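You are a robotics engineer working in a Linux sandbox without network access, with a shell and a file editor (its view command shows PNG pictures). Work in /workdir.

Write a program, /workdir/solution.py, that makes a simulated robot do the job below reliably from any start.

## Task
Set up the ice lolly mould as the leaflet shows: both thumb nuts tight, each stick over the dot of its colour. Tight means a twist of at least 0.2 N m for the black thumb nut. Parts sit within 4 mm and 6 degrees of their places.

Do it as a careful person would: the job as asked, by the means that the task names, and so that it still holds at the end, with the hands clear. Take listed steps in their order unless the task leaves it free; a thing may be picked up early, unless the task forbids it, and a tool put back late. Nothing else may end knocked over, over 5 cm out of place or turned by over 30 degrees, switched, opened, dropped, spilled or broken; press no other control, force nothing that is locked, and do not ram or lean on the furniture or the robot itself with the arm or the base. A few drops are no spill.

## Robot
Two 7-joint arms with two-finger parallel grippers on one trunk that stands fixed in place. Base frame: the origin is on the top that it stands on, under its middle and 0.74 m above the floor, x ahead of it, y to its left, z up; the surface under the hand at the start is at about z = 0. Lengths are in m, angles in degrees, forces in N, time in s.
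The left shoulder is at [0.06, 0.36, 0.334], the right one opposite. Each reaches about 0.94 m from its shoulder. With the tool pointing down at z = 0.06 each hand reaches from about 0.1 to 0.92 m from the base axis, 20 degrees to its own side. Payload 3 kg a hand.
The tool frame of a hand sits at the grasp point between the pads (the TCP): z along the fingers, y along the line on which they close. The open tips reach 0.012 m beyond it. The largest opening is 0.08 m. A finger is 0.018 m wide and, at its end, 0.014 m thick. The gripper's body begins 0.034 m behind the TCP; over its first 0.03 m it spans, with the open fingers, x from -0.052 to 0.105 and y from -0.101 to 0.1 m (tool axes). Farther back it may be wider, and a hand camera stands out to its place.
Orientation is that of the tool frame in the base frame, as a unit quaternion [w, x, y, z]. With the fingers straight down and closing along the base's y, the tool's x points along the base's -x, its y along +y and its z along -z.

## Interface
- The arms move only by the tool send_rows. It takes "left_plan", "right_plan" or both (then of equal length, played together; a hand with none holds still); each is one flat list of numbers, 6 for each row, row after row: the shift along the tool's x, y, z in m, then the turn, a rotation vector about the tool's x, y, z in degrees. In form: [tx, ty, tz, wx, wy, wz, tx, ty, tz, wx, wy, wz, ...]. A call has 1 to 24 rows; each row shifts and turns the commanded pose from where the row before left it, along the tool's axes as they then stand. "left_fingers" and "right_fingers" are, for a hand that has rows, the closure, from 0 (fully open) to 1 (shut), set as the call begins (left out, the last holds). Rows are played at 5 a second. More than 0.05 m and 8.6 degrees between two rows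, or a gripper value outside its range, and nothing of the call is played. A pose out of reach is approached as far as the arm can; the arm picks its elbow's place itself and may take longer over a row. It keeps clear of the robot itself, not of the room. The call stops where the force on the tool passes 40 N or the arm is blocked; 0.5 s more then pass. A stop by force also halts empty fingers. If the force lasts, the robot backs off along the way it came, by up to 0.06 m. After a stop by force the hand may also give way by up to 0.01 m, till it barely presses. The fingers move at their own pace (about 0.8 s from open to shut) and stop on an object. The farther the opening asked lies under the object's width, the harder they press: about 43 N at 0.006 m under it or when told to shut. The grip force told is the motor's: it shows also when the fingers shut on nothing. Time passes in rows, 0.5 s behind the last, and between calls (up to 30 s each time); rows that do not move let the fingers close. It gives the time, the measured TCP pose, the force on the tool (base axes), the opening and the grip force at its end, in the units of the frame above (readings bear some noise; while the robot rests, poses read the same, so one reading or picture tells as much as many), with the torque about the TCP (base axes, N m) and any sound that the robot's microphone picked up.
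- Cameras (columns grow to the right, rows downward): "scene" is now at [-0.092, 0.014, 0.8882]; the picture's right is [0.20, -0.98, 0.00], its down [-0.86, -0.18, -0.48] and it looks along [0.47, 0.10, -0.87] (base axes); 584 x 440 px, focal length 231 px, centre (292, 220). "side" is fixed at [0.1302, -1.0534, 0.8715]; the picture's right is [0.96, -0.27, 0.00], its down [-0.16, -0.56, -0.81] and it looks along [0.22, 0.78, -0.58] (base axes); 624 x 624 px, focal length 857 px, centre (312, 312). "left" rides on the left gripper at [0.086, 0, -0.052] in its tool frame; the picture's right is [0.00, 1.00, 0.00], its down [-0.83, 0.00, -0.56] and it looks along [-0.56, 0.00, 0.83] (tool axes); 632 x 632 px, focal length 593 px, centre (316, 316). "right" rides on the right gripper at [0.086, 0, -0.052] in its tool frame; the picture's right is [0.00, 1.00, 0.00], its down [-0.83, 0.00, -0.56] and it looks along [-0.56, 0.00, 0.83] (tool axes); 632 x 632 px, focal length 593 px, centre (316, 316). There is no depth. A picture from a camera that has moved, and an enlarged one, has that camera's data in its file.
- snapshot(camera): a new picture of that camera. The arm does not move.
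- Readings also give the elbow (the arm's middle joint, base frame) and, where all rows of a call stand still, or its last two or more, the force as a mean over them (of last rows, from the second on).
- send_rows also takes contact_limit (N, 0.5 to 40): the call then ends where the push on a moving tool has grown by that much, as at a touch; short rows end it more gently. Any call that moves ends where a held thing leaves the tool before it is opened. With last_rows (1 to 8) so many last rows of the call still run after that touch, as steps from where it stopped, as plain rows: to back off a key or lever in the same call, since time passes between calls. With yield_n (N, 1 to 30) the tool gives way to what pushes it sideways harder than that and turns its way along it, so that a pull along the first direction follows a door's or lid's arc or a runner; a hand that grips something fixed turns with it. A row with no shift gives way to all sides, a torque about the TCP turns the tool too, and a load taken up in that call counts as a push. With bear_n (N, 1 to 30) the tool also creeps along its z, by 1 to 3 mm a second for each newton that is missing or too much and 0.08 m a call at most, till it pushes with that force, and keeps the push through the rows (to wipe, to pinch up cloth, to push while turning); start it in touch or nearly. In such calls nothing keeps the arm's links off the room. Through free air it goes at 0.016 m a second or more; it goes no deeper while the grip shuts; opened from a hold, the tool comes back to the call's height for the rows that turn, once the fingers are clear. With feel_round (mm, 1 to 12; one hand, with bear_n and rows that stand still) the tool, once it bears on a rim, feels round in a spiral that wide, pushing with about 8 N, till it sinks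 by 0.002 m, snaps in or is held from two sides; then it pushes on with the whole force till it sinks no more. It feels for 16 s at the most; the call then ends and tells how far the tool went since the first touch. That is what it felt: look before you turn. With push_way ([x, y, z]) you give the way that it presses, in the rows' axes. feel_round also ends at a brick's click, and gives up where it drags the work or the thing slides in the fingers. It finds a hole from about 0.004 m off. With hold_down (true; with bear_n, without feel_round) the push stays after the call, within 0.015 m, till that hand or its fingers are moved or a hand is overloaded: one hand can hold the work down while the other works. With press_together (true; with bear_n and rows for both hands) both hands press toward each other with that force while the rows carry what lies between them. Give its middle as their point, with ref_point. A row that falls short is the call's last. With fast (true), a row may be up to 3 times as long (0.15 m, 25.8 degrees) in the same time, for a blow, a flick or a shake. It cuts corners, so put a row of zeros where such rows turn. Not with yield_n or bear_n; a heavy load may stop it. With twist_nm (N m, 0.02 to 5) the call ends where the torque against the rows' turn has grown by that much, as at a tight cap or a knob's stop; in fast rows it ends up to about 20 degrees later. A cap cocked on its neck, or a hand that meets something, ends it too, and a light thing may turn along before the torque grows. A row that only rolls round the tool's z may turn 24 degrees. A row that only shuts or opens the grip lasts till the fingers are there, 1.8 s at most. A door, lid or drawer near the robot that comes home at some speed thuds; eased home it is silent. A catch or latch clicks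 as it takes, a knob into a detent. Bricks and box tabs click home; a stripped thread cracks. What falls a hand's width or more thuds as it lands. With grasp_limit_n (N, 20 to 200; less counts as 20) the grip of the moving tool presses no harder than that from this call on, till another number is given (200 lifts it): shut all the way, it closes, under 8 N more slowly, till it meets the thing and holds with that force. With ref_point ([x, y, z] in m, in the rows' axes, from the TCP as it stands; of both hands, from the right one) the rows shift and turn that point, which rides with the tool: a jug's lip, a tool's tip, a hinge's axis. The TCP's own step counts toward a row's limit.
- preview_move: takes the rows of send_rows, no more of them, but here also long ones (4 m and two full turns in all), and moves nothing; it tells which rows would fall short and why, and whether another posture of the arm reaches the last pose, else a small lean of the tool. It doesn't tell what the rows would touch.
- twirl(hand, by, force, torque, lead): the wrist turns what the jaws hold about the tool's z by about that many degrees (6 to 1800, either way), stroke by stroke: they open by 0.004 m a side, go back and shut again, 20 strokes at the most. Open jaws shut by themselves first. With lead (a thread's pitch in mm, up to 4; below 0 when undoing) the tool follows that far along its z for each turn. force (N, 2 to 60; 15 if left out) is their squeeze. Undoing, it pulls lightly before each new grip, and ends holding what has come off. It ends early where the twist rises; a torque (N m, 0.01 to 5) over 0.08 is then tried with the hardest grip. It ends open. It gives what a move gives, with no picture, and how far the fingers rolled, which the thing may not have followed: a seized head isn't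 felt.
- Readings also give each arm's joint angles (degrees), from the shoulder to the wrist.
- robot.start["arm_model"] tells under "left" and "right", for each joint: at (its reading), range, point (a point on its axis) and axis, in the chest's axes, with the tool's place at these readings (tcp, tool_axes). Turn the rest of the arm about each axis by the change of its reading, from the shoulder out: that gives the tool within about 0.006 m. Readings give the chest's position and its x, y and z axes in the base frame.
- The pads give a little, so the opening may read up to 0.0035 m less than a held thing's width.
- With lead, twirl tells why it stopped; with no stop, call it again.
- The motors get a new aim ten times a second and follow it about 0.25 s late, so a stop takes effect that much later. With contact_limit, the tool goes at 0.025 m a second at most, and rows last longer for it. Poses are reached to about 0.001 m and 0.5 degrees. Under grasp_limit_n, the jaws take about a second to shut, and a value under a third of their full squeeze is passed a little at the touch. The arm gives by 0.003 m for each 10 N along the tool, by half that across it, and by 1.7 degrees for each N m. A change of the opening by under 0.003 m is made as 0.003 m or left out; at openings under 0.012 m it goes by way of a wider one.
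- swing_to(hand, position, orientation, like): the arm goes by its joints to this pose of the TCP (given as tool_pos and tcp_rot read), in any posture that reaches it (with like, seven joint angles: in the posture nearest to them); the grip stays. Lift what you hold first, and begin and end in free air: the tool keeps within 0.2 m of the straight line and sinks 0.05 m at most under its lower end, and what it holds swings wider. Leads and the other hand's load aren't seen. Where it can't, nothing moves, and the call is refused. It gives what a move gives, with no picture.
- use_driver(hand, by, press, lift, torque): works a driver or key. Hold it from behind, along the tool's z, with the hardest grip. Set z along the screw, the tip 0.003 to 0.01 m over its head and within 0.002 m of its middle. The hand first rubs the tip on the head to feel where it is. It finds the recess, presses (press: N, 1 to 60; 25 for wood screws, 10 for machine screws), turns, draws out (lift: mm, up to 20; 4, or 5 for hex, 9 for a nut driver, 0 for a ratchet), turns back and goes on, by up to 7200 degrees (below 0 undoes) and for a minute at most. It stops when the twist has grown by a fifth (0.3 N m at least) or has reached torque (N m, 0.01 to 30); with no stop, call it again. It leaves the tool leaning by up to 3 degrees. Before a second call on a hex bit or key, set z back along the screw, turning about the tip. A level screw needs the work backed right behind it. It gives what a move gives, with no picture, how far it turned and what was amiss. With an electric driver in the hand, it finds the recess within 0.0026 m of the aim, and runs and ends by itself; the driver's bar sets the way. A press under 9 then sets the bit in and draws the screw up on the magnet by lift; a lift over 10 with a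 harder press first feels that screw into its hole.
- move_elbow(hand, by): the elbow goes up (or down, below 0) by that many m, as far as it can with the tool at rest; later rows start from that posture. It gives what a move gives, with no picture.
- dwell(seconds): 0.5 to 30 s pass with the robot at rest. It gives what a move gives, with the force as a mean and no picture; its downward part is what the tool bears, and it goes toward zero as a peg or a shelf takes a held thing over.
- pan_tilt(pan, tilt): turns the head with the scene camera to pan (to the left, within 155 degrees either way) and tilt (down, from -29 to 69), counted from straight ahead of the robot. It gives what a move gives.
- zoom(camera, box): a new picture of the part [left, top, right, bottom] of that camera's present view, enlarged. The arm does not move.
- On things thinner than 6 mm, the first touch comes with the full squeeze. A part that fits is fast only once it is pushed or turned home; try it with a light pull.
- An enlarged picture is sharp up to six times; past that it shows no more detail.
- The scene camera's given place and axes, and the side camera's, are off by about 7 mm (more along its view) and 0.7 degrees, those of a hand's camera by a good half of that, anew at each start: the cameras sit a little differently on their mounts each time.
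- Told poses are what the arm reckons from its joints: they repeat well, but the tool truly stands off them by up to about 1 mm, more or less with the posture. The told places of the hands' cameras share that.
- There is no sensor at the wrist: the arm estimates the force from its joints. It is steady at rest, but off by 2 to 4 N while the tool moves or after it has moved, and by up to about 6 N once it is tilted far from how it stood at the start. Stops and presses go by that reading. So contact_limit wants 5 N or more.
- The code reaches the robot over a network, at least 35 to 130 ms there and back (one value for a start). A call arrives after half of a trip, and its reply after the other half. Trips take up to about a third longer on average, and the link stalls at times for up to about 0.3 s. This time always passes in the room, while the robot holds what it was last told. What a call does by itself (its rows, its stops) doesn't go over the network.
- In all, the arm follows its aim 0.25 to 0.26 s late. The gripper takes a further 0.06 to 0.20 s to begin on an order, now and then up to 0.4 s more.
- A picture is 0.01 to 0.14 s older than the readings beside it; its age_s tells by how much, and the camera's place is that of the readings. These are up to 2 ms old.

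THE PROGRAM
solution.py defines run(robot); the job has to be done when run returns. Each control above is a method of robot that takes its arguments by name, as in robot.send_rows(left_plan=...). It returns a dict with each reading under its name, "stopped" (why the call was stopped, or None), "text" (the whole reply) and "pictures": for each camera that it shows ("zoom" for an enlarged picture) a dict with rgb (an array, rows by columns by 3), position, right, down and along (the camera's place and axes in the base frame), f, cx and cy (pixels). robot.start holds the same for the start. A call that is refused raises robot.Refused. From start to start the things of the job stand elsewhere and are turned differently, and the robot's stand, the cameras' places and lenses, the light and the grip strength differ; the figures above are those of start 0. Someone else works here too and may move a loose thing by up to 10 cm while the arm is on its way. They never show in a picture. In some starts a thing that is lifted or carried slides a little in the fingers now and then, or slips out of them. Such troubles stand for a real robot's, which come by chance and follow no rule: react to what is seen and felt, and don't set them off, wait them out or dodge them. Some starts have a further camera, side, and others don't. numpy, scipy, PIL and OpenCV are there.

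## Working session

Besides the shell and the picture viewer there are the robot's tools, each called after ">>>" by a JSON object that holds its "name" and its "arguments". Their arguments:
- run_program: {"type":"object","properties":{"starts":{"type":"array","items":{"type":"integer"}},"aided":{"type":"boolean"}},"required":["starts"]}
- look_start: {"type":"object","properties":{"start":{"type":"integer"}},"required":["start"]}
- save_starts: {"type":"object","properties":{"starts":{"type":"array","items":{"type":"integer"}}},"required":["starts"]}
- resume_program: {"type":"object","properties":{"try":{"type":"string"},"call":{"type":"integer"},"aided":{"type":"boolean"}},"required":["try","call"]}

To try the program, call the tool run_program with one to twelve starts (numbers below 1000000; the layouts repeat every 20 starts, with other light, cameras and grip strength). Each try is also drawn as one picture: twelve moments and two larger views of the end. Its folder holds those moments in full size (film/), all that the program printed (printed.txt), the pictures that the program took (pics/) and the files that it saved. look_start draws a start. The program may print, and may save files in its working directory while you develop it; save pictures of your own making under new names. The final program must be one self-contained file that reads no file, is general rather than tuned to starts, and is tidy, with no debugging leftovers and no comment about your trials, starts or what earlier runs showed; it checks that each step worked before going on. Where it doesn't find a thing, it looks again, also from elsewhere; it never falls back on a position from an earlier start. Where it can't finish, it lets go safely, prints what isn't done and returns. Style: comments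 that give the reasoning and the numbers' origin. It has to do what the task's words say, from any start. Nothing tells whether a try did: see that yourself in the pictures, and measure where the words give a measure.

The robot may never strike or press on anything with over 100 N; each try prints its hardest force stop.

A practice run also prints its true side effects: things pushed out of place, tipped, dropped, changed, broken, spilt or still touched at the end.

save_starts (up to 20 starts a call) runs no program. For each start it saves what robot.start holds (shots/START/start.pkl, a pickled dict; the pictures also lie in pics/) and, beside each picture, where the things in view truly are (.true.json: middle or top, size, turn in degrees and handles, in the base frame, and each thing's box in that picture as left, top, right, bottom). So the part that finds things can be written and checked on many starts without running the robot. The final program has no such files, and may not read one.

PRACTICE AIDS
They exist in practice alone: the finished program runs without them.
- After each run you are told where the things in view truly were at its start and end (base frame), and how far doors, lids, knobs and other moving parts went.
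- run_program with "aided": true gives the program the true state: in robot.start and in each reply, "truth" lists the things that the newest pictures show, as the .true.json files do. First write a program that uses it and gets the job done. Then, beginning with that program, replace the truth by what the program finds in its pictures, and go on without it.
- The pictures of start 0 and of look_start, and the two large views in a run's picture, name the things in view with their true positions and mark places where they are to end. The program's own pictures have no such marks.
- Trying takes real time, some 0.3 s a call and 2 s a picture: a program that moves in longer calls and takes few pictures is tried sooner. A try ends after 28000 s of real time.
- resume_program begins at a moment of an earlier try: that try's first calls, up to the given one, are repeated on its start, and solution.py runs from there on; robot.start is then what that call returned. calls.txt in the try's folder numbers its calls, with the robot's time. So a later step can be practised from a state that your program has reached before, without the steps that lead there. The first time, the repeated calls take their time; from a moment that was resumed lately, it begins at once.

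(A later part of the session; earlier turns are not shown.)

>>> {"name": "run_program", "arguments": {"starts": [81,86,87,92,93,94,95,99,96,97,83,85]}}

```text
start 81: the program ran to its end; ended at 1370 s after 767 calls; force stops 0; side effects: none; picture: runs/028_start81/film.png
truly, at the start (base frame, m): lolly mould frame middle [0.281, -0.211, 0.056], turned -88.0 degrees; lolly mould cup middle [0.122, -0.101, 0.041], turned 158.0 degrees; lolly stick middle [0.34, -0.493, 0.055], turned -78.0 degrees; lolly mould cup middle [0.127, 0.231, 0.041], turned -61.0 degrees; lolly stick middle [0.407, -0.419, 0.055], turned -78.0 degrees; lolly mould cup middle [0.407, -0.252, 0.041], turned 86.0 degrees; lolly stick middle [0.352, -0.552, 0.055], turned -78.0 degrees; lolly mould cup middle [0.524, 0.299, 0.041], turned 100.0 degrees; lolly stick middle [0.419, -0.477, 0.055], turned -78.0 degrees; lolly mould cup middle [0.141, 0.056, 0.041], turned -129.0 degrees; lolly stick middle [0.431, -0.536, 0.055], turned -78.0 degrees; lolly mould cup middle [0.312, 0.335, 0.041], turned 28.0 degrees; lolly stick middle [0.328, -0.435, 0.055], turned -78.0 degrees; stick guide bar middle [0.345, -0.618, 0.034], turned 12.0 degrees; black thumb nut middle [0.228, -0.468, 0.028], turned -78.0 degrees; black thumb nut middle [0.244, -0.547, 0.028], turned -78.0 degrees
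truly, at the end (base frame, m): lolly mould frame middle [0.28, -0.21, 0.056], turned -88.0 degrees; lolly mould cup middle [0.281, -0.228, 0.05], turned -88.0 degrees; lolly stick middle [0.281, -0.228, 0.09], turned -90.0 degrees; lolly mould cup middle [0.278, -0.156, 0.05], turned 92.0 degrees; lolly stick middle [0.278, -0.156, 0.09], turned -89.0 degrees; lolly mould cup middle [0.283, -0.3, 0.05], turned 92.0 degrees; lolly stick middle [0.28, -0.192, 0.09], turned -90.0 degrees; lolly mould cup middle [0.279, -0.192, 0.05], turned 92.0 degrees; lolly stick middle [0.278, -0.12, 0.09], turned -89.0 degrees; lolly mould cup middle [0.282, -0.264, 0.05], turned -88.0 degrees; lolly stick middle [0.282, -0.265, 0.09], turned -90.0 degrees; lolly mould cup middle [0.277, -0.12, 0.05], turned -87.0 degrees; lolly stick middle [0.283, -0.3, 0.09], turned -88.0 degrees; stick guide bar middle [0.281, -0.21, 0.095], turned 92.0 degrees; black thumb nut middle [0.276, -0.084, 0.107], turned -91.0 degrees; black thumb nut middle [0.284, -0.336, 0.107], turned 19.0 degrees
Trouble: no hand gets at the green stick.
The mould is set up, and both nuts are tight.

start 86: the program ran to its end; ended at 1394 s after 755 calls; force stops 0; side effects: none; picture: runs/028_start86/film.png
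truly, at the start (base frame, m): lolly mould frame middle [0.35, 0.23, 0.056], turned -90.0 degrees; lolly mould cup middle [0.528, 0.547, 0.041], turned -78.0 degrees; lolly stick middle [0.331, -0.063, 0.055], turned -100.0 degrees; lolly mould cup middle [0.399, 0.74, 0.041], turned -69.0 degrees; lolly stick middle [0.42, -0.017, 0.055], turned -100.0 degrees; lolly mould cup middle [0.18, 0.453, 0.041], turned 145.0 degrees; lolly stick middle [0.321, -0.122, 0.055], turned -100.0 degrees; lolly mould cup middle [0.153, 0.69, 0.041], turned -56.0 degrees; lolly stick middle [0.41, -0.076, 0.055], turned -100.0 degrees; lolly mould cup middle [0.222, 0.2, 0.041], turned 46.0 degrees; lolly stick middle [0.4, -0.135, 0.055], turned -100.0 degrees; lolly mould cup middle [0.477, 0.202, 0.041], turned -22.0 degrees; lolly stick middle [0.341, -0.004, 0.055], turned -100.0 degrees; stick guide bar middle [0.291, -0.18, 0.034], turned -10.0 degrees; black thumb nut middle [0.236, 0.002, 0.028], turned -100.0 degrees; black thumb nut middle [0.222, -0.077, 0.028], turned -100.0 degrees
truly, at the end (base frame, m): lolly mould frame middle [0.349, 0.23, 0.056], turned -90.0 degrees; lolly mould cup middle [0.349, 0.175, 0.05], turned 90.0 degrees; lolly stick middle [0.348, 0.212, 0.09], turned 90.0 degrees; lolly mould cup middle [0.349, 0.14, 0.05], turned 90.0 degrees; lolly stick middle [0.348, 0.284, 0.09], turned -90.0 degrees; lolly mould cup middle [0.349, 0.32, 0.05], turned 90.0 degrees; lolly stick middle [0.348, 0.247, 0.09], turned -90.0 degrees; lolly mould cup middle [0.349, 0.211, 0.05], turned 90.0 degrees; lolly stick middle [0.349, 0.32, 0.09], turned 90.0 degrees; lolly mould cup middle [0.348, 0.284, 0.05], turned 90.0 degrees; lolly stick middle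 [0.349, 0.175, 0.09], turned 90.0 degrees; lolly mould cup middle [0.348, 0.248, 0.05], turned -90.0 degrees; lolly stick middle [0.349, 0.14, 0.09], turned 91.0 degrees; stick guide bar middle [0.348, 0.23, 0.095], turned 90.0 degrees; black thumb nut middle [0.349, 0.356, 0.107], turned -21.0 degrees; black thumb nut middle [0.349, 0.104, 0.107], turned 6.0 degrees
Trouble: the thumb nut is not where it was.
The mould is set up, and both nuts are tight.

start 87: the program ran to its end; ended at 1191 s after 651 calls; force stops 0; side effects: none; picture: runs/028_start87/film.png
truly, at the start (base frame, m): lolly mould frame middle [0.297, 0.0, 0.056], turned -93.0 degrees; lolly mould cup middle [0.15, 0.147, 0.041], turned -176.0 degrees; lolly stick middle [0.37, -0.268, 0.055], turned -89.0 degrees; lolly mould cup middle [0.16, 0.046, 0.041], turned -25.0 degrees; lolly stick middle [0.449, -0.207, 0.055], turned -89.0 degrees; lolly mould cup middle [0.472, 0.003, 0.041], turned -3.0 degrees; lolly stick middle [0.371, -0.328, 0.055], turned -89.0 degrees; lolly mould cup middle [0.468, 0.522, 0.041], turned 36.0 degrees; lolly stick middle [0.45, -0.267, 0.055], turned -89.0 degrees; lolly mould cup middle [0.509, 0.289, 0.041], turned -169.0 degrees; lolly stick middle [0.451, -0.327, 0.055], turned -89.0 degrees; lolly mould cup middle [0.441, -0.072, 0.041], turned 7.0 degrees; lolly stick middle [0.369, -0.208, 0.055], turned -89.0 degrees; stick guide bar middle [0.352, -0.391, 0.034], turned 1.0 degrees; black thumb nut middle [0.265, -0.222, 0.028], turned -89.0 degrees; black thumb nut middle [0.266, -0.302, 0.028], turned -89.0 degrees
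truly, at the end (base frame, m): lolly mould frame middle [0.296, -0.001, 0.056], turned -94.0 degrees; lolly mould cup middle [0.303, 0.089, 0.05], turned -94.0 degrees; lolly stick middle [0.303, 0.09, 0.09], turned -94.0 degrees; lolly mould cup middle [0.295, -0.019, 0.05], turned -94.0 degrees; lolly stick middle [0.301, 0.054, 0.09], turned 86.0 degrees; lolly mould cup middle [0.293, -0.054, 0.05], turned -94.0 degrees; lolly stick middle [0.293, -0.054, 0.09], turned 86.0 degrees; lolly mould cup middle [0.29, -0.09, 0.05], turned -94.0 degrees; lolly stick middle [0.295, -0.018, 0.09], turned -94.0 degrees; lolly mould cup middle [0.298, 0.017, 0.05], turned 86.0 degrees; lolly stick middle [0.299, 0.018, 0.09], turned 86.0 degrees; lolly mould cup middle [0.301, 0.053, 0.05], turned -94.0 degrees; lolly stick middle [0.29, -0.09, 0.09], turned -94.0 degrees; stick guide bar middle [0.297, 0.0, 0.095], turned -94.0 degrees; black thumb nut middle [0.305, 0.125, 0.107], turned 33.0 degrees; black thumb nut middle [0.288, -0.127, 0.107], turned 169.0 degrees
The mould is set up, and both nuts are tight.

start 92: the program ran to its end; ended at 1328 s after 751 calls; force stops 0; side effects: none; picture: runs/028_start92/film.png
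truly, at the start (base frame, m): lolly mould frame middle [0.347, 0.206, 0.056], turned -90.0 degrees; lolly mould cup middle [0.181, 0.43, 0.041], turned 171.0 degrees; lolly stick middle [0.284, -0.088, 0.055], turned -98.0 degrees; lolly mould cup middle [0.285, 0.53, 0.045], turned -90.0 degrees; lolly stick middle [0.371, -0.039, 0.055], turned -98.0 degrees; lolly mould cup middle [0.225, 0.198, 0.041], turned -171.0 degrees; lolly stick middle [0.275, -0.147, 0.055], turned -98.0 degrees; lolly mould cup middle [0.15, 0.696, 0.041], turned -93.0 degrees; lolly stick middle [0.363, -0.099, 0.055], turned -98.0 degrees; lolly mould cup middle [0.35, 0.734, 0.041], turned -82.0 degrees; lolly stick middle [0.354, -0.158, 0.055], turned -98.0 degrees; lolly mould cup middle [0.457, 0.085, 0.041], turned 139.0 degrees; lolly stick middle [0.292, -0.028, 0.055], turned -98.0 degrees; stick guide bar middle [0.247, -0.206, 0.034], turned -8.0 degrees; black thumb nut middle [0.186, -0.026, 0.028], turned -98.0 degrees; black thumb nut middle [0.175, -0.105, 0.028], turned -98.0 degrees
truly, at the end (base frame, m): lolly mould frame middle [0.346, 0.207, 0.056], turned -90.0 degrees; lolly mould cup middle [0.346, 0.154, 0.05], turned 90.0 degrees; lolly stick middle [0.284, -0.088, 0.055], turned -98.0 degrees; lolly mould cup middle [0.346, 0.189, 0.05], turned 91.0 degrees; lolly stick middle [0.371, -0.04, 0.055], turned -98.0 degrees; lolly mould cup middle [0.346, 0.297, 0.05], turned -90.0 degrees; lolly stick middle [0.275, -0.147, 0.055], turned -98.0 degrees; lolly mould cup middle [0.346, 0.117, 0.05], turned 90.0 degrees; lolly stick middle [0.363, -0.099, 0.055], turned -98.0 degrees; lolly mould cup middle [0.345, 0.261, 0.05], turned -90.0 degrees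; lolly stick middle [0.354, -0.158, 0.055], turned -98.0 degrees; lolly mould cup middle [0.346, 0.225, 0.05], turned 90.0 degrees; lolly stick middle [0.292, -0.028, 0.055], turned -98.0 degrees; stick guide bar middle [0.346, 0.207, 0.095], turned 90.0 degrees; black thumb nut middle [0.37, 0.376, 0.008], turned -33.0 degrees; black thumb nut middle [0.346, 0.081, 0.107], turned 174.0 degrees
Trouble: the cup slipped out of the fingers.
Trouble: the thumb nut slipped out of the fingers.
Trouble: the guide bar is not where it was.
Trouble: the guide bar is not where it was.
Trouble: the guide bar is not where it was.
Trouble: the guide bar is not where it was.
Trouble: the guide bar is not where it was.
Trouble: the guide bar is not where it was.
Trouble: the guide bar is not where it was.
Trouble: the thumb nut is not to be seen in its place.
Not done: a thumb nut is not in its place; a pink stick is not in its place; a pink stick is not in its place; a yellow stick is not in its place; a yellow stick is not in its place; a green stick is not in its place; a green stick is not in its place.

start 93: the program ran to its end; ended at 1310 s after 707 calls; force stops 0; side effects: none; picture: runs/028_start93/film.png
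truly, at the start (base frame, m): lolly mould frame middle [0.352, -0.016, 0.056], turned -169.0 degrees; lolly mould cup middle [0.302, 0.404, 0.045], turned -89.0 degrees; lolly stick middle [0.371, -0.28, 0.055], turned -100.0 degrees; lolly mould cup middle [0.159, 0.115, 0.041], turned -3.0 degrees; lolly stick middle [0.46, -0.234, 0.055], turned -100.0 degrees; lolly mould cup middle [0.191, 0.284, 0.041], turned -105.0 degrees; lolly stick middle [0.361, -0.339, 0.055], turned -100.0 degrees; lolly mould cup middle [0.342, 0.529, 0.041], turned -97.0 degrees; lolly stick middle [0.45, -0.293, 0.055], turned -100.0 degrees; lolly mould cup middle [0.583, 0.4, 0.041], turned 111.0 degrees; lolly stick middle [0.44, -0.353, 0.055], turned -100.0 degrees; lolly mould cup middle [0.223, 0.129, 0.041], turned 43.0 degrees; lolly stick middle [0.381, -0.221, 0.055], turned -100.0 degrees; stick guide bar middle [0.331, -0.398, 0.034], turned -10.0 degrees; black thumb nut middle [0.275, -0.216, 0.028], turned -100.0 degrees; black thumb nut middle [0.262, -0.295, 0.028], turned -100.0 degrees
truly, at the end (base frame, m): lolly mould frame middle [0.352, -0.016, 0.056], turned -170.0 degrees; lolly mould cup middle [0.441, 0.001, 0.05], turned 11.0 degrees; lolly stick middle [0.334, -0.018, 0.09], turned -170.0 degrees; lolly mould cup middle [0.299, -0.026, 0.05], turned -170.0 degrees; lolly stick middle [0.406, -0.006, 0.09], turned 11.0 degrees; lolly mould cup middle [0.334, -0.019, 0.05], turned 10.0 degrees; lolly stick middle [0.299, -0.024, 0.09], turned -169.0 degrees; lolly mould cup middle [0.404, -0.006, 0.05], turned -170.0 degrees; lolly stick middle [0.44, 0.0, 0.09], turned 10.0 degrees; lolly mould cup middle [0.369, -0.012, 0.05], turned 11.0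 degrees; lolly stick middle [0.37, -0.013, 0.09], turned 10.0 degrees; lolly mould cup middle [0.263, -0.032, 0.05], turned 10.0 degrees; lolly stick middle [0.264, -0.031, 0.09], turned -170.0 degrees; stick guide bar middle [0.352, -0.015, 0.095], turned -170.0 degrees; black thumb nut middle [0.228, -0.038, 0.107], turned 125.0 degrees; black thumb nut middle [0.476, 0.007, 0.107], turned 43.0 degrees
The mould is set up, and both nuts are tight.

start 94: the program ran to its end; ended at 1189 s after 673 calls; force stops 0; side effects: none; picture: runs/028_start94/film.png
truly, at the start (base frame, m): lolly mould frame middle [0.342, -0.119, 0.056], turned 175.0 degrees; lolly mould cup middle [0.28, 0.047, 0.041], turned -125.0 degrees; lolly stick middle [0.358, -0.375, 0.055], turned -111.0 degrees; lolly mould cup middle [0.381, 0.389, 0.041], turned 27.0 degrees; lolly stick middle [0.454, -0.348, 0.055], turned -111.0 degrees; lolly mould cup middle [0.205, -0.016, 0.041], turned 93.0 degrees; lolly stick middle [0.336, -0.431, 0.055], turned -111.0 degrees; lolly mould cup middle [0.405, 0.31, 0.045], turned -90.0 degrees; lolly stick middle [0.433, -0.404, 0.055], turned -111.0 degrees; lolly mould cup middle [0.236, 0.398, 0.041], turned 69.0 degrees; lolly stick middle [0.411, -0.46, 0.055], turned -111.0 degrees; lolly mould cup middle [0.442, 0.036, 0.041], turned 127.0 degrees; lolly stick middle [0.38, -0.319, 0.055], turned -111.0 degrees; stick guide bar middle [0.295, -0.483, 0.034], turned -21.0 degrees; black thumb nut middle [0.277, -0.293, 0.028], turned -111.0 degrees; black thumb nut middle [0.248, -0.368, 0.028], turned -111.0 degrees
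truly, at the end (base frame, m): lolly mould frame middle [0.342, -0.12, 0.056], turned 174.0 degrees; lolly mould cup middle [0.395, -0.125, 0.05], turned 174.0 degrees; lolly stick middle [0.323, -0.118, 0.09], turned 174.0 degrees; lolly mould cup middle [0.36, -0.122, 0.05], turned -5.0 degrees; lolly stick middle [0.395, -0.126, 0.09], turned -5.0 degrees; lolly mould cup middle [0.253, -0.111, 0.05], turned -6.0 degrees; lolly stick middle [0.288, -0.115, 0.09], turned -3.0 degrees; lolly mould cup middle [0.289, -0.114, 0.05], turned -6.0 degrees; lolly stick middle [0.431, -0.128, 0.09], turned -4.0 degrees; lolly mould cup middle [0.325, -0.118, 0.05], turned -6.0 degrees; lolly stick middle [0.359, -0.122, 0.09], turned -5.0 degrees; lolly mould cup middle [0.431, -0.128, 0.05], turned 174.0 degrees; lolly stick middle [0.253, -0.111, 0.09], turned -6.0 degrees; stick guide bar middle [0.342, -0.12, 0.095], turned -5.0 degrees; black thumb nut middle [0.217, -0.108, 0.107], turned -134.0 degrees; black thumb nut middle [0.468, -0.132, 0.107], turned -53.0 degrees
The mould is set up, and both nuts are tight.

start 95: the program ran to its end; ended at 1454 s after 811 calls; force stops 0; side effects: none; picture: runs/028_start95/film.png
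truly, at the start (base frame, m): lolly mould frame middle [0.325, -0.175, 0.056], turned -90.0 degrees; lolly mould cup middle [0.33, 0.312, 0.041], turned -59.0 degrees; lolly stick middle [0.352, -0.498, 0.055], turned -109.0 degrees; lolly mould cup middle [0.285, 0.13, 0.045], turned -90.0 degrees; lolly stick middle [0.447, -0.467, 0.055], turned -109.0 degrees; lolly mould cup middle [0.445, -0.175, 0.041], turned 59.0 degrees; lolly stick middle [0.332, -0.555, 0.055], turned -109.0 degrees; lolly mould cup middle [0.405, 0.21, 0.045], turned -90.0 degrees; lolly stick middle [0.427, -0.524, 0.055], turned -109.0 degrees; lolly mould cup middle [0.13, -0.077, 0.041], turned 9.0 degrees; lolly stick middle [0.408, -0.581, 0.055], turned -109.0 degrees; lolly mould cup middle [0.159, -0.218, 0.041], turned -81.0 degrees; lolly stick middle [0.371, -0.442, 0.055], turned -109.0 degrees; stick guide bar middle [0.293, -0.608, 0.034], turned -19.0 degrees; black thumb nut middle [0.267, -0.42, 0.028], turned -109.0 degrees; black thumb nut middle [0.242, -0.496, 0.028], turned -109.0 degrees
truly, at the end (base frame, m): lolly mould frame middle [0.325, -0.174, 0.056], turned -90.0 degrees; lolly mould cup middle [0.324, -0.12, 0.05], turned -90.0 degrees; lolly stick middle [0.324, -0.192, 0.09], turned -89.0 degrees; lolly mould cup middle [0.325, -0.084, 0.05], turned -90.0 degrees; lolly stick middle [0.325, -0.12, 0.09], turned 91.0 degrees; lolly mould cup middle [0.325, -0.228, 0.05], turned -89.0 degrees; lolly stick middle [0.325, -0.227, 0.09], turned -89.0 degrees; lolly mould cup middle [0.325, -0.264, 0.05], turned -89.0 degrees; lolly stick middle [0.324, -0.084, 0.09], turned -89.0 degrees; lolly mould cup middle [0.325, -0.192, 0.05], turned -90.0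 degrees; lolly stick middle [0.324, -0.155, 0.09], turned 90.0 degrees; lolly mould cup middle [0.324, -0.155, 0.05], turned 90.0 degrees; lolly stick middle [0.324, -0.264, 0.09], turned -89.0 degrees; stick guide bar middle [0.325, -0.174, 0.095], turned 90.0 degrees; black thumb nut middle [0.325, -0.3, 0.107], turned -99.0 degrees; black thumb nut middle [0.324, -0.048, 0.107], turned -34.0 degrees
Trouble: no hand gets at the green stick.
Trouble: no hand gets at the green stick.
Trouble: no hand gets at the green stick.
Trouble: no hand gets at the green stick.
Trouble: no hand gets at the green stick.
Trouble: no hand gets at the green stick.
Trouble: no hand gets at the green stick.
Trouble: no hand gets at the green stick.
Not done: a green stick is not in its place.

start 99: the program ran to its end; ended at 1787 s after 869 calls; force stops 2, the hardest at 47 N; side effects: none; picture: runs/028_start99/film.png
truly, at the start (base frame, m): lolly mould frame middle [0.272, 0.221, 0.056], turned -143.0 degrees; lolly mould cup middle [0.494, 0.693, 0.041], turned -138.0 degrees; lolly stick middle [0.307, -0.073, 0.055], turned -66.0 degrees; lolly mould cup middle [0.235, 0.716, 0.041], turned 173.0 degrees; lolly stick middle [0.355, 0.015, 0.055], turned -66.0 degrees; lolly stick middle [0.331, -0.128, 0.055], turned -66.0 degrees; lolly mould cup middle [0.412, 0.705, 0.041], turned 6.0 degrees; lolly stick middle [0.379, -0.04, 0.055], turned -66.0 degrees; lolly mould cup middle [0.405, 0.53, 0.045], turned -90.0 degrees; lolly stick middle [0.404, -0.094, 0.055], turned -66.0 degrees; lolly mould cup middle [0.472, 0.289, 0.041], turned 92.0 degrees; lolly stick middle [0.282, -0.018, 0.055], turned -66.0 degrees; stick guide bar middle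 [0.339, -0.193, 0.034], turned 24.0 degrees; black thumb nut middle [0.192, -0.073, 0.028], turned -66.0 degrees; black thumb nut middle [0.225, -0.146, 0.028], turned -66.0 degrees; mould cup board middle [0.345, 0.53, 0.01], turned -90.0 degrees
truly, at the end (base frame, m): lolly mould frame middle [0.272, 0.221, 0.056], turned -143.0 degrees; lolly mould cup middle [0.1, 0.196, 0.012], turned 42.0 degrees; lolly stick middle [0.307, -0.073, 0.055], turned -66.0 degrees; lolly mould cup middle [0.344, 0.275, 0.05], turned -142.0 degrees; lolly stick middle [0.355, 0.015, 0.055], turned -66.0 degrees; lolly mould cup middle [0.228, 0.189, 0.05], turned -143.0 degrees; lolly stick middle [0.331, -0.128, 0.055], turned -66.0 degrees; lolly mould cup middle [0.286, 0.233, 0.05], turned 37.0 degrees; lolly stick middle [0.379, -0.04, 0.055], turned -66.0 degrees; lolly mould cup middle [0.315, 0.254, 0.05], turned -144.0 degrees; lolly stick middle [0.404, -0.095, 0.055], turned -66.0 degrees; lolly mould cup middle [0.2, 0.167, 0.05], turned 37.0 degrees; lolly stick middle [0.282, -0.018, 0.055], turned -66.0 degrees; stick guide bar middle [0.51, -0.08, 0.004], turned 120.0 degrees; black thumb nut middle [0.192, -0.073, 0.028], turned -66.0 degrees; black thumb nut middle [0.48, 0.13, 0.008], turned -122.0 degrees
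Trouble: the cup is not where it was.
Trouble: the cup slipped out of the fingers.
Trouble: the left arm fell short: None.
Trouble: the left arm fell short: None.
Trouble: the left arm fell short: stopped in row 6 (left hand): the force on the tool passed its limit at 40 N (the readings are from after the stop); the commanded pose is now the measured one.
Trouble: the left arm fell short: stopped in row 5 (left hand): the force on the tool passed its limit at 47 N (the readings are from after the stop); the commanded pose is now the measured one.
Trouble: the cup slipped out of the fingers.
Trouble: the left arm fell short: None.
Trouble: the left arm fell short: None.
Trouble: no hand gets at the cup.
Trouble: the left arm has no clear way.
Trouble: no hand gets at the cup.
Trouble: no hand gets at the cup.
Trouble: no hand gets at the cup.
Trouble: no hand gets at the cup.
Trouble: no hand gets at the cup.
Trouble: no hand gets at the cup.
Not done: a cup is not in its place; a cup is not in its place; a guide bar is not in its place; a thumb nut is not in its place; a thumb nut is not in its place; a pink stick is not in its place; a pink stick is not in its place; a yellow stick is not in its place; a yellow stick is not in its place; a green stick is not in its place; a green stick is not in its place.

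start 96: the program ran to its end; ended at 1303 s after 745 calls; force stops 0; side effects: none; picture: runs/028_start96/film.png
truly, at the start (base frame, m): lolly mould frame middle [0.365, -0.234, 0.056], turned -87.0 degrees; lolly mould cup middle [0.328, 0.297, 0.041], turned 128.0 degrees; lolly stick middle [0.286, -0.542, 0.055], turned -100.0 degrees; lolly mould cup middle [0.108, -0.102, 0.041], turned -159.0 degrees; lolly stick middle [0.376, -0.497, 0.055], turned -100.0 degrees; lolly mould cup middle [0.236, -0.124, 0.041], turned -8.0 degrees; lolly stick middle [0.275, -0.601, 0.055], turned -100.0 degrees; lolly mould cup middle [0.355, 0.16, 0.045], turned -90.0 degrees; lolly stick middle [0.365, -0.556, 0.055], turned -100.0 degrees; lolly mould cup middle [0.207, -0.193, 0.041], turned -82.0 degrees; lolly stick middle [0.354, -0.615, 0.055], turned -100.0 degrees; lolly mould cup middle [0.173, -0.116, 0.041], turned -10.0 degrees; lolly stick middle [0.297, -0.483, 0.055], turned -100.0 degrees; stick guide bar middle [0.245, -0.659, 0.034], turned -10.0 degrees; black thumb nut middle [0.191, -0.477, 0.028], turned -100.0 degrees; black thumb nut middle [0.177, -0.555, 0.028], turned -100.0 degrees
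truly, at the end (base frame, m): lolly mould frame middle [0.364, -0.234, 0.056], turned -87.0 degrees; lolly mould cup middle [0.36, -0.145, 0.05], turned 93.0 degrees; lolly stick middle [0.364, -0.252, 0.09], turned -87.0 degrees; lolly mould cup middle [0.369, -0.324, 0.05], turned -87.0 degrees; lolly stick middle [0.361, -0.18, 0.09], turned 93.0 degrees; lolly mould cup middle [0.366, -0.288, 0.05], turned 93.0 degrees; lolly stick middle [0.367, -0.288, 0.09], turned -87.0 degrees; lolly mould cup middle [0.363, -0.216, 0.05], turned -87.0 degrees; lolly stick middle [0.36, -0.144, 0.09], turned 93.0 degrees; lolly mould cup middle [0.361, -0.181, 0.05], turned 93.0 degrees; lolly stick middle [0.363, -0.216, 0.09], turned 93.0 degrees; lolly mould cup middle [0.365, -0.252, 0.05], turned 93.0 degrees; lolly stick middle [0.368, -0.324, 0.09], turned -87.0 degrees; stick guide bar middle [0.364, -0.234, 0.095], turned 93.0 degrees; black thumb nut middle [0.37, -0.36, 0.107], turned -50.0 degrees; black thumb nut middle [0.358, -0.109, 0.107], turned -34.0 degrees
Trouble: the guide bar is not where it was.
The mould is set up, and both nuts are tight.

start 97: the program ran to its end; ended at 1470 s after 716 calls; force stops 0; side effects: none; picture: runs/028_start97/film.png
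truly, at the start (base frame, m): lolly mould frame middle [0.31, 0.219, 0.056], turned 0.0 degrees; lolly mould cup middle [0.171, 0.469, 0.021], turned -179.0 degrees; lolly stick middle [0.287, -0.036, 0.055], turned -67.0 degrees; lolly mould cup middle [0.267, 0.718, 0.041], turned 66.0 degrees; lolly stick middle [0.337, 0.05, 0.055], turned -67.0 degrees; lolly mould cup middle [0.3, 0.485, 0.045], turned -90.0 degrees; lolly stick middle [0.31, -0.091, 0.055], turned -67.0 degrees; lolly mould cup middle [0.42, 0.645, 0.045], turned -90.0 degrees; lolly stick middle [0.36, -0.005, 0.055], turned -67.0 degrees; lolly mould cup middle [0.42, 0.565, 0.045], turned -90.0 degrees; lolly stick middle [0.384, -0.061, 0.055], turned -67.0 degrees; lolly mould cup middle [0.42, 0.485, 0.045], turned -90.0 degrees; lolly stick middle [0.263, 0.019, 0.055], turned -67.0 degrees; stick guide bar middle [0.316, -0.157, 0.034], turned 23.0 degrees; black thumb nut middle [0.172, -0.033, 0.028], turned -67.0 degrees; black thumb nut middle [0.202, -0.107, 0.028], turned -67.0 degrees
truly, at the end (base frame, m): lolly mould frame middle [0.31, 0.219, 0.056], turned 1.0 degrees; lolly mould cup middle [0.22, 0.218, 0.05], turned 1.0 degrees; lolly stick middle [0.327, 0.219, 0.09], turned 1.0 degrees; lolly mould cup middle [0.292, 0.219, 0.05], turned 1.0 degrees; lolly stick middle [0.399, 0.221, 0.09], turned -179.0 degrees; lolly mould cup middle [0.256, 0.218, 0.05], turned -179.0 degrees; lolly stick middle [0.291, 0.219, 0.09], turned 1.0 degrees; lolly mould cup middle [0.399, 0.22, 0.05], turned 1.0 degrees; lolly stick middle [0.219, 0.218, 0.09], turned -180.0 degrees; lolly mould cup middle [0.328, 0.219, 0.05], turned -179.0 degrees; lolly stick middle [0.363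, 0.22, 0.09], turned 1.0 degrees; lolly mould cup middle [0.364, 0.219, 0.05], turned -179.0 degrees; lolly stick middle [0.255, 0.218, 0.09], turned 1.0 degrees; stick guide bar middle [0.309, 0.22, 0.095], turned 1.0 degrees; black thumb nut middle [0.184, 0.218, 0.107], turned -78.0 degrees; black thumb nut middle [0.436, 0.221, 0.107], turned 179.0 degrees
The mould is set up, and both nuts are tight.

start 83: the program ran to its end; ended at 4765 s after 2326 calls; force stops 0; side effects: none; picture: runs/028_start83/film.png
truly, at the start (base frame, m): lolly mould frame middle [0.22, 0.016, 0.056], turned 16.0 degrees; lolly mould cup middle [0.33, 0.531, 0.041], turned 74.0 degrees; lolly stick middle [0.335, -0.237, 0.055], turned -84.0 degrees; lolly mould cup middle [0.285, 0.33, 0.045], turned -90.0 degrees; lolly stick middle [0.408, -0.169, 0.055], turned -84.0 degrees; lolly mould cup middle [0.438, -0.046, 0.041], turned -154.0 degrees; lolly stick middle [0.341, -0.296, 0.055], turned -84.0 degrees; lolly mould cup middle [0.224, 0.158, 0.041], turned -101.0 degrees; lolly stick middle [0.415, -0.228, 0.055], turned -84.0 degrees; lolly mould cup middle [0.405, 0.33, 0.045], turned -90.0 degrees; lolly stick middle [0.421, -0.288, 0.055], turned -84.0 degrees; lolly mould cup middle [0.458, 0.023, 0.041], turned -110.0 degrees; lolly stick middle [0.329, -0.177, 0.055], turned -84.0 degrees; stick guide bar middle [0.328, -0.361, 0.034], turned 6.0 degrees; black thumb nut middle [0.226, -0.201, 0.028], turned -84.0 degrees; black thumb nut middle [0.234, -0.28, 0.028], turned -84.0 degrees
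truly, at the end (base frame, m): lolly mould frame middle [0.22, 0.017, 0.056], turned 17.0 degrees; lolly mould cup middle [0.306, 0.042, 0.05], turned 17.0 degrees; lolly stick middle [0.237, 0.021, 0.09], turned 17.0 degrees; lolly mould cup middle [0.168, 0.001, 0.05], turned 17.0 degrees; lolly stick middle [0.42, 0.06, 0.006], turned -90.0 degrees; lolly mould cup middle [0.134, -0.009, 0.05], turned 17.0 degrees; lolly stick middle [0.341, -0.296, 0.055], turned -84.0 degrees; lolly mould cup middle [0.237, 0.022, 0.05], turned -163.0 degrees; lolly stick middle [0.454, -0.012, 0.006], turned 42.0 degrees; lolly mould cup middle [0.271, 0.032, 0.05], turned -163.0 degrees; lolly stick middle [0.421, -0.288, 0.055], turned -84.0 degrees; lolly mould cup middle [0.203, 0.011, 0.05], turned 17.0 degrees; lolly stick middle [0.329, -0.177, 0.055], turned -84.0 degrees; stick guide bar middle [0.22, 0.017, 0.095], turned -163.0 degrees; black thumb nut middle [0.099, -0.02, 0.107], turned 71.0 degrees; black thumb nut middle [0.341, 0.053, 0.107], turned 70.0 degrees
Trouble: the cup slipped out of the fingers.
Trouble: the cup slipped out of the fingers.
Trouble: the pink stick slipped out of the fingers.
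Trouble: the pink stick slipped out of the fingers.
Not done: a pink stick is not in its place; a yellow stick is not in its place; a yellow stick is not in its place; a green stick is not in its place; a green stick is not in its place.

start 85: the program ran to its end; ended at 749 s after 612 calls; force stops 2, the hardest at 40 N; side effects: none; picture: runs/028_start85/film.png
truly, at the start (base frame, m): lolly mould frame middle [0.201, 0.149, 0.056], turned -172.0 degrees; lolly mould cup middle [0.263, 0.37, 0.041], turned 160.0 degrees; lolly stick middle [0.312, -0.087, 0.055], turned -89.0 degrees; lolly mould cup middle [0.307, 0.528, 0.045], turned -90.0 degrees; lolly stick middle [0.391, -0.025, 0.055], turned -89.0 degrees; lolly mould cup middle [0.466, 0.212, 0.041], turned -124.0 degrees; lolly stick middle [0.314, -0.147, 0.055], turned -89.0 degrees; lolly mould cup middle [0.154, 0.486, 0.041], turned 105.0 degrees; lolly stick middle [0.392, -0.085, 0.055], turned -89.0 degrees; lolly mould cup middle [0.356, 0.332, 0.041], turned -120.0 degrees; lolly stick middle [0.394, -0.145, 0.055], turned -89.0 degrees; lolly mould cup middle [0.321, 0.687, 0.041], turned -168.0 degrees; lolly stick middle [0.311, -0.027, 0.055], turned -89.0 degrees; stick guide bar middle [0.295, -0.21, 0.034], turned 1.0 degrees; black thumb nut middle [0.207, -0.042, 0.028], turned -89.0 degrees; black thumb nut middle [0.208, -0.122, 0.028], turned -89.0 degrees
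truly, at the end (base frame, m): lolly mould frame middle [0.201, 0.149, 0.056], turned -172.0 degrees; lolly mould cup middle [0.415, 0.06, 0.041], turned -120.0 degrees; lolly stick middle [0.312, -0.087, 0.055], turned -89.0 degrees; lolly mould cup middle [0.307, 0.528, 0.045], turned -90.0 degrees; lolly stick middle [0.391, -0.025, 0.055], turned -89.0 degrees; lolly mould cup middle [0.218, 0.152, 0.05], turned -172.0 degrees; lolly stick middle [0.314, -0.147, 0.055], turned -89.0 degrees; lolly mould cup middle [0.154, 0.486, 0.041], turned 105.0 degrees; lolly stick middle [0.392, -0.085, 0.055], turned -89.0 degrees; lolly mould cup middle [0.182, 0.146, 0.05], turned 8.0 degrees; lolly stick middle [0.394, -0.145, 0.055], turned -89.0 degrees; lolly mould cup middle [0.321, 0.687, 0.041], turned -168.0 degrees; lolly stick middle [0.311, -0.027, 0.055], turned -89.0 degrees; stick guide bar middle [0.295, -0.21, 0.034], turned 1.0 degrees; black thumb nut middle [0.207, -0.042, 0.028], turned -89.0 degrees; black thumb nut middle [0.208, -0.122, 0.028], turned -89.0 degrees
Trouble: the cup does not go in.
Trouble: the cup does not go in.
Trouble: the cup does not go in.
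Trouble: the right arm fell short: stopped in row 6 (right hand): the force on the tool passed its limit at 40 N (the readings are from after the stop); the commanded pose is now the measured one.
Trouble: the right arm fell short: stopped in row 7 (right hand): the force on the tool passed its limit at 40 N (the readings are from after the stop); the commanded pose is now the measured one.
Trouble: the cup does not go in.
Trouble: the cup does not go in.
Trouble: the cup does not go in.
Not done: a cup is not in its place; a cup is not in its place; a cup is not in its place; a cup is not in its place; a guide bar is not in its place; a thumb nut is not in its place; a thumb nut is not in its place; a pink stick is not in its place; a pink stick is not in its place; a yellow stick is not in its place; a yellow stick is not in its place; a green stick is not in its place; a green stick is not in its place.
```

```bash
cd /workdir; cp -r src src_028; ls runs/028_start85 runs/028_start85/pics | head -20; sed -n '1,3p;100,112p' runs/028_start85/calls.txt | cut -c1-260; cat runs/028_start85/pics/$(ls runs/028_start85/pics | grep json | sed -n 30p); ls runs/028_start85/pics | wc -l
```

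```text
runs/028_start85:
calls.txt
film
film.png
pics
printed.txt
solution.py

runs/028_start85/pics:
000_left.json
000_left.png
000_right.json
000_right.png
000_scene.json
000_scene.png
000_side.json
000_side.png
008_scene.json
008_scene.png
011_left.json
1 1.1 s send_rows
2 2.0 s send_rows
3 5.5 s swing_to
100 180.1 s send_rows
101 180.9 s send_rows
102 181.0 s snapshot
103 182.6 s send_rows
104 183.4 s send_rows
105 183.4 s snapshot
106 185.5 s send_rows
107 188.5 s send_rows
108 189.5 s send_rows
109 190.7 s send_rows
110 192.0 s send_rows
111 192.8 s send_rows
112 192.9 s snapshot
{"position": [0.371, 0.3316, 0.2704], "right": [-0.3292, -0.9443, 0.0021], "down": [-0.6768, 0.2375, 0.6968], "along": [-0.6585, 0.2278, -0.7174], "f": 593.3, "cx": 316.0, "cy": 316.0, "age_s": 0.038}288
```

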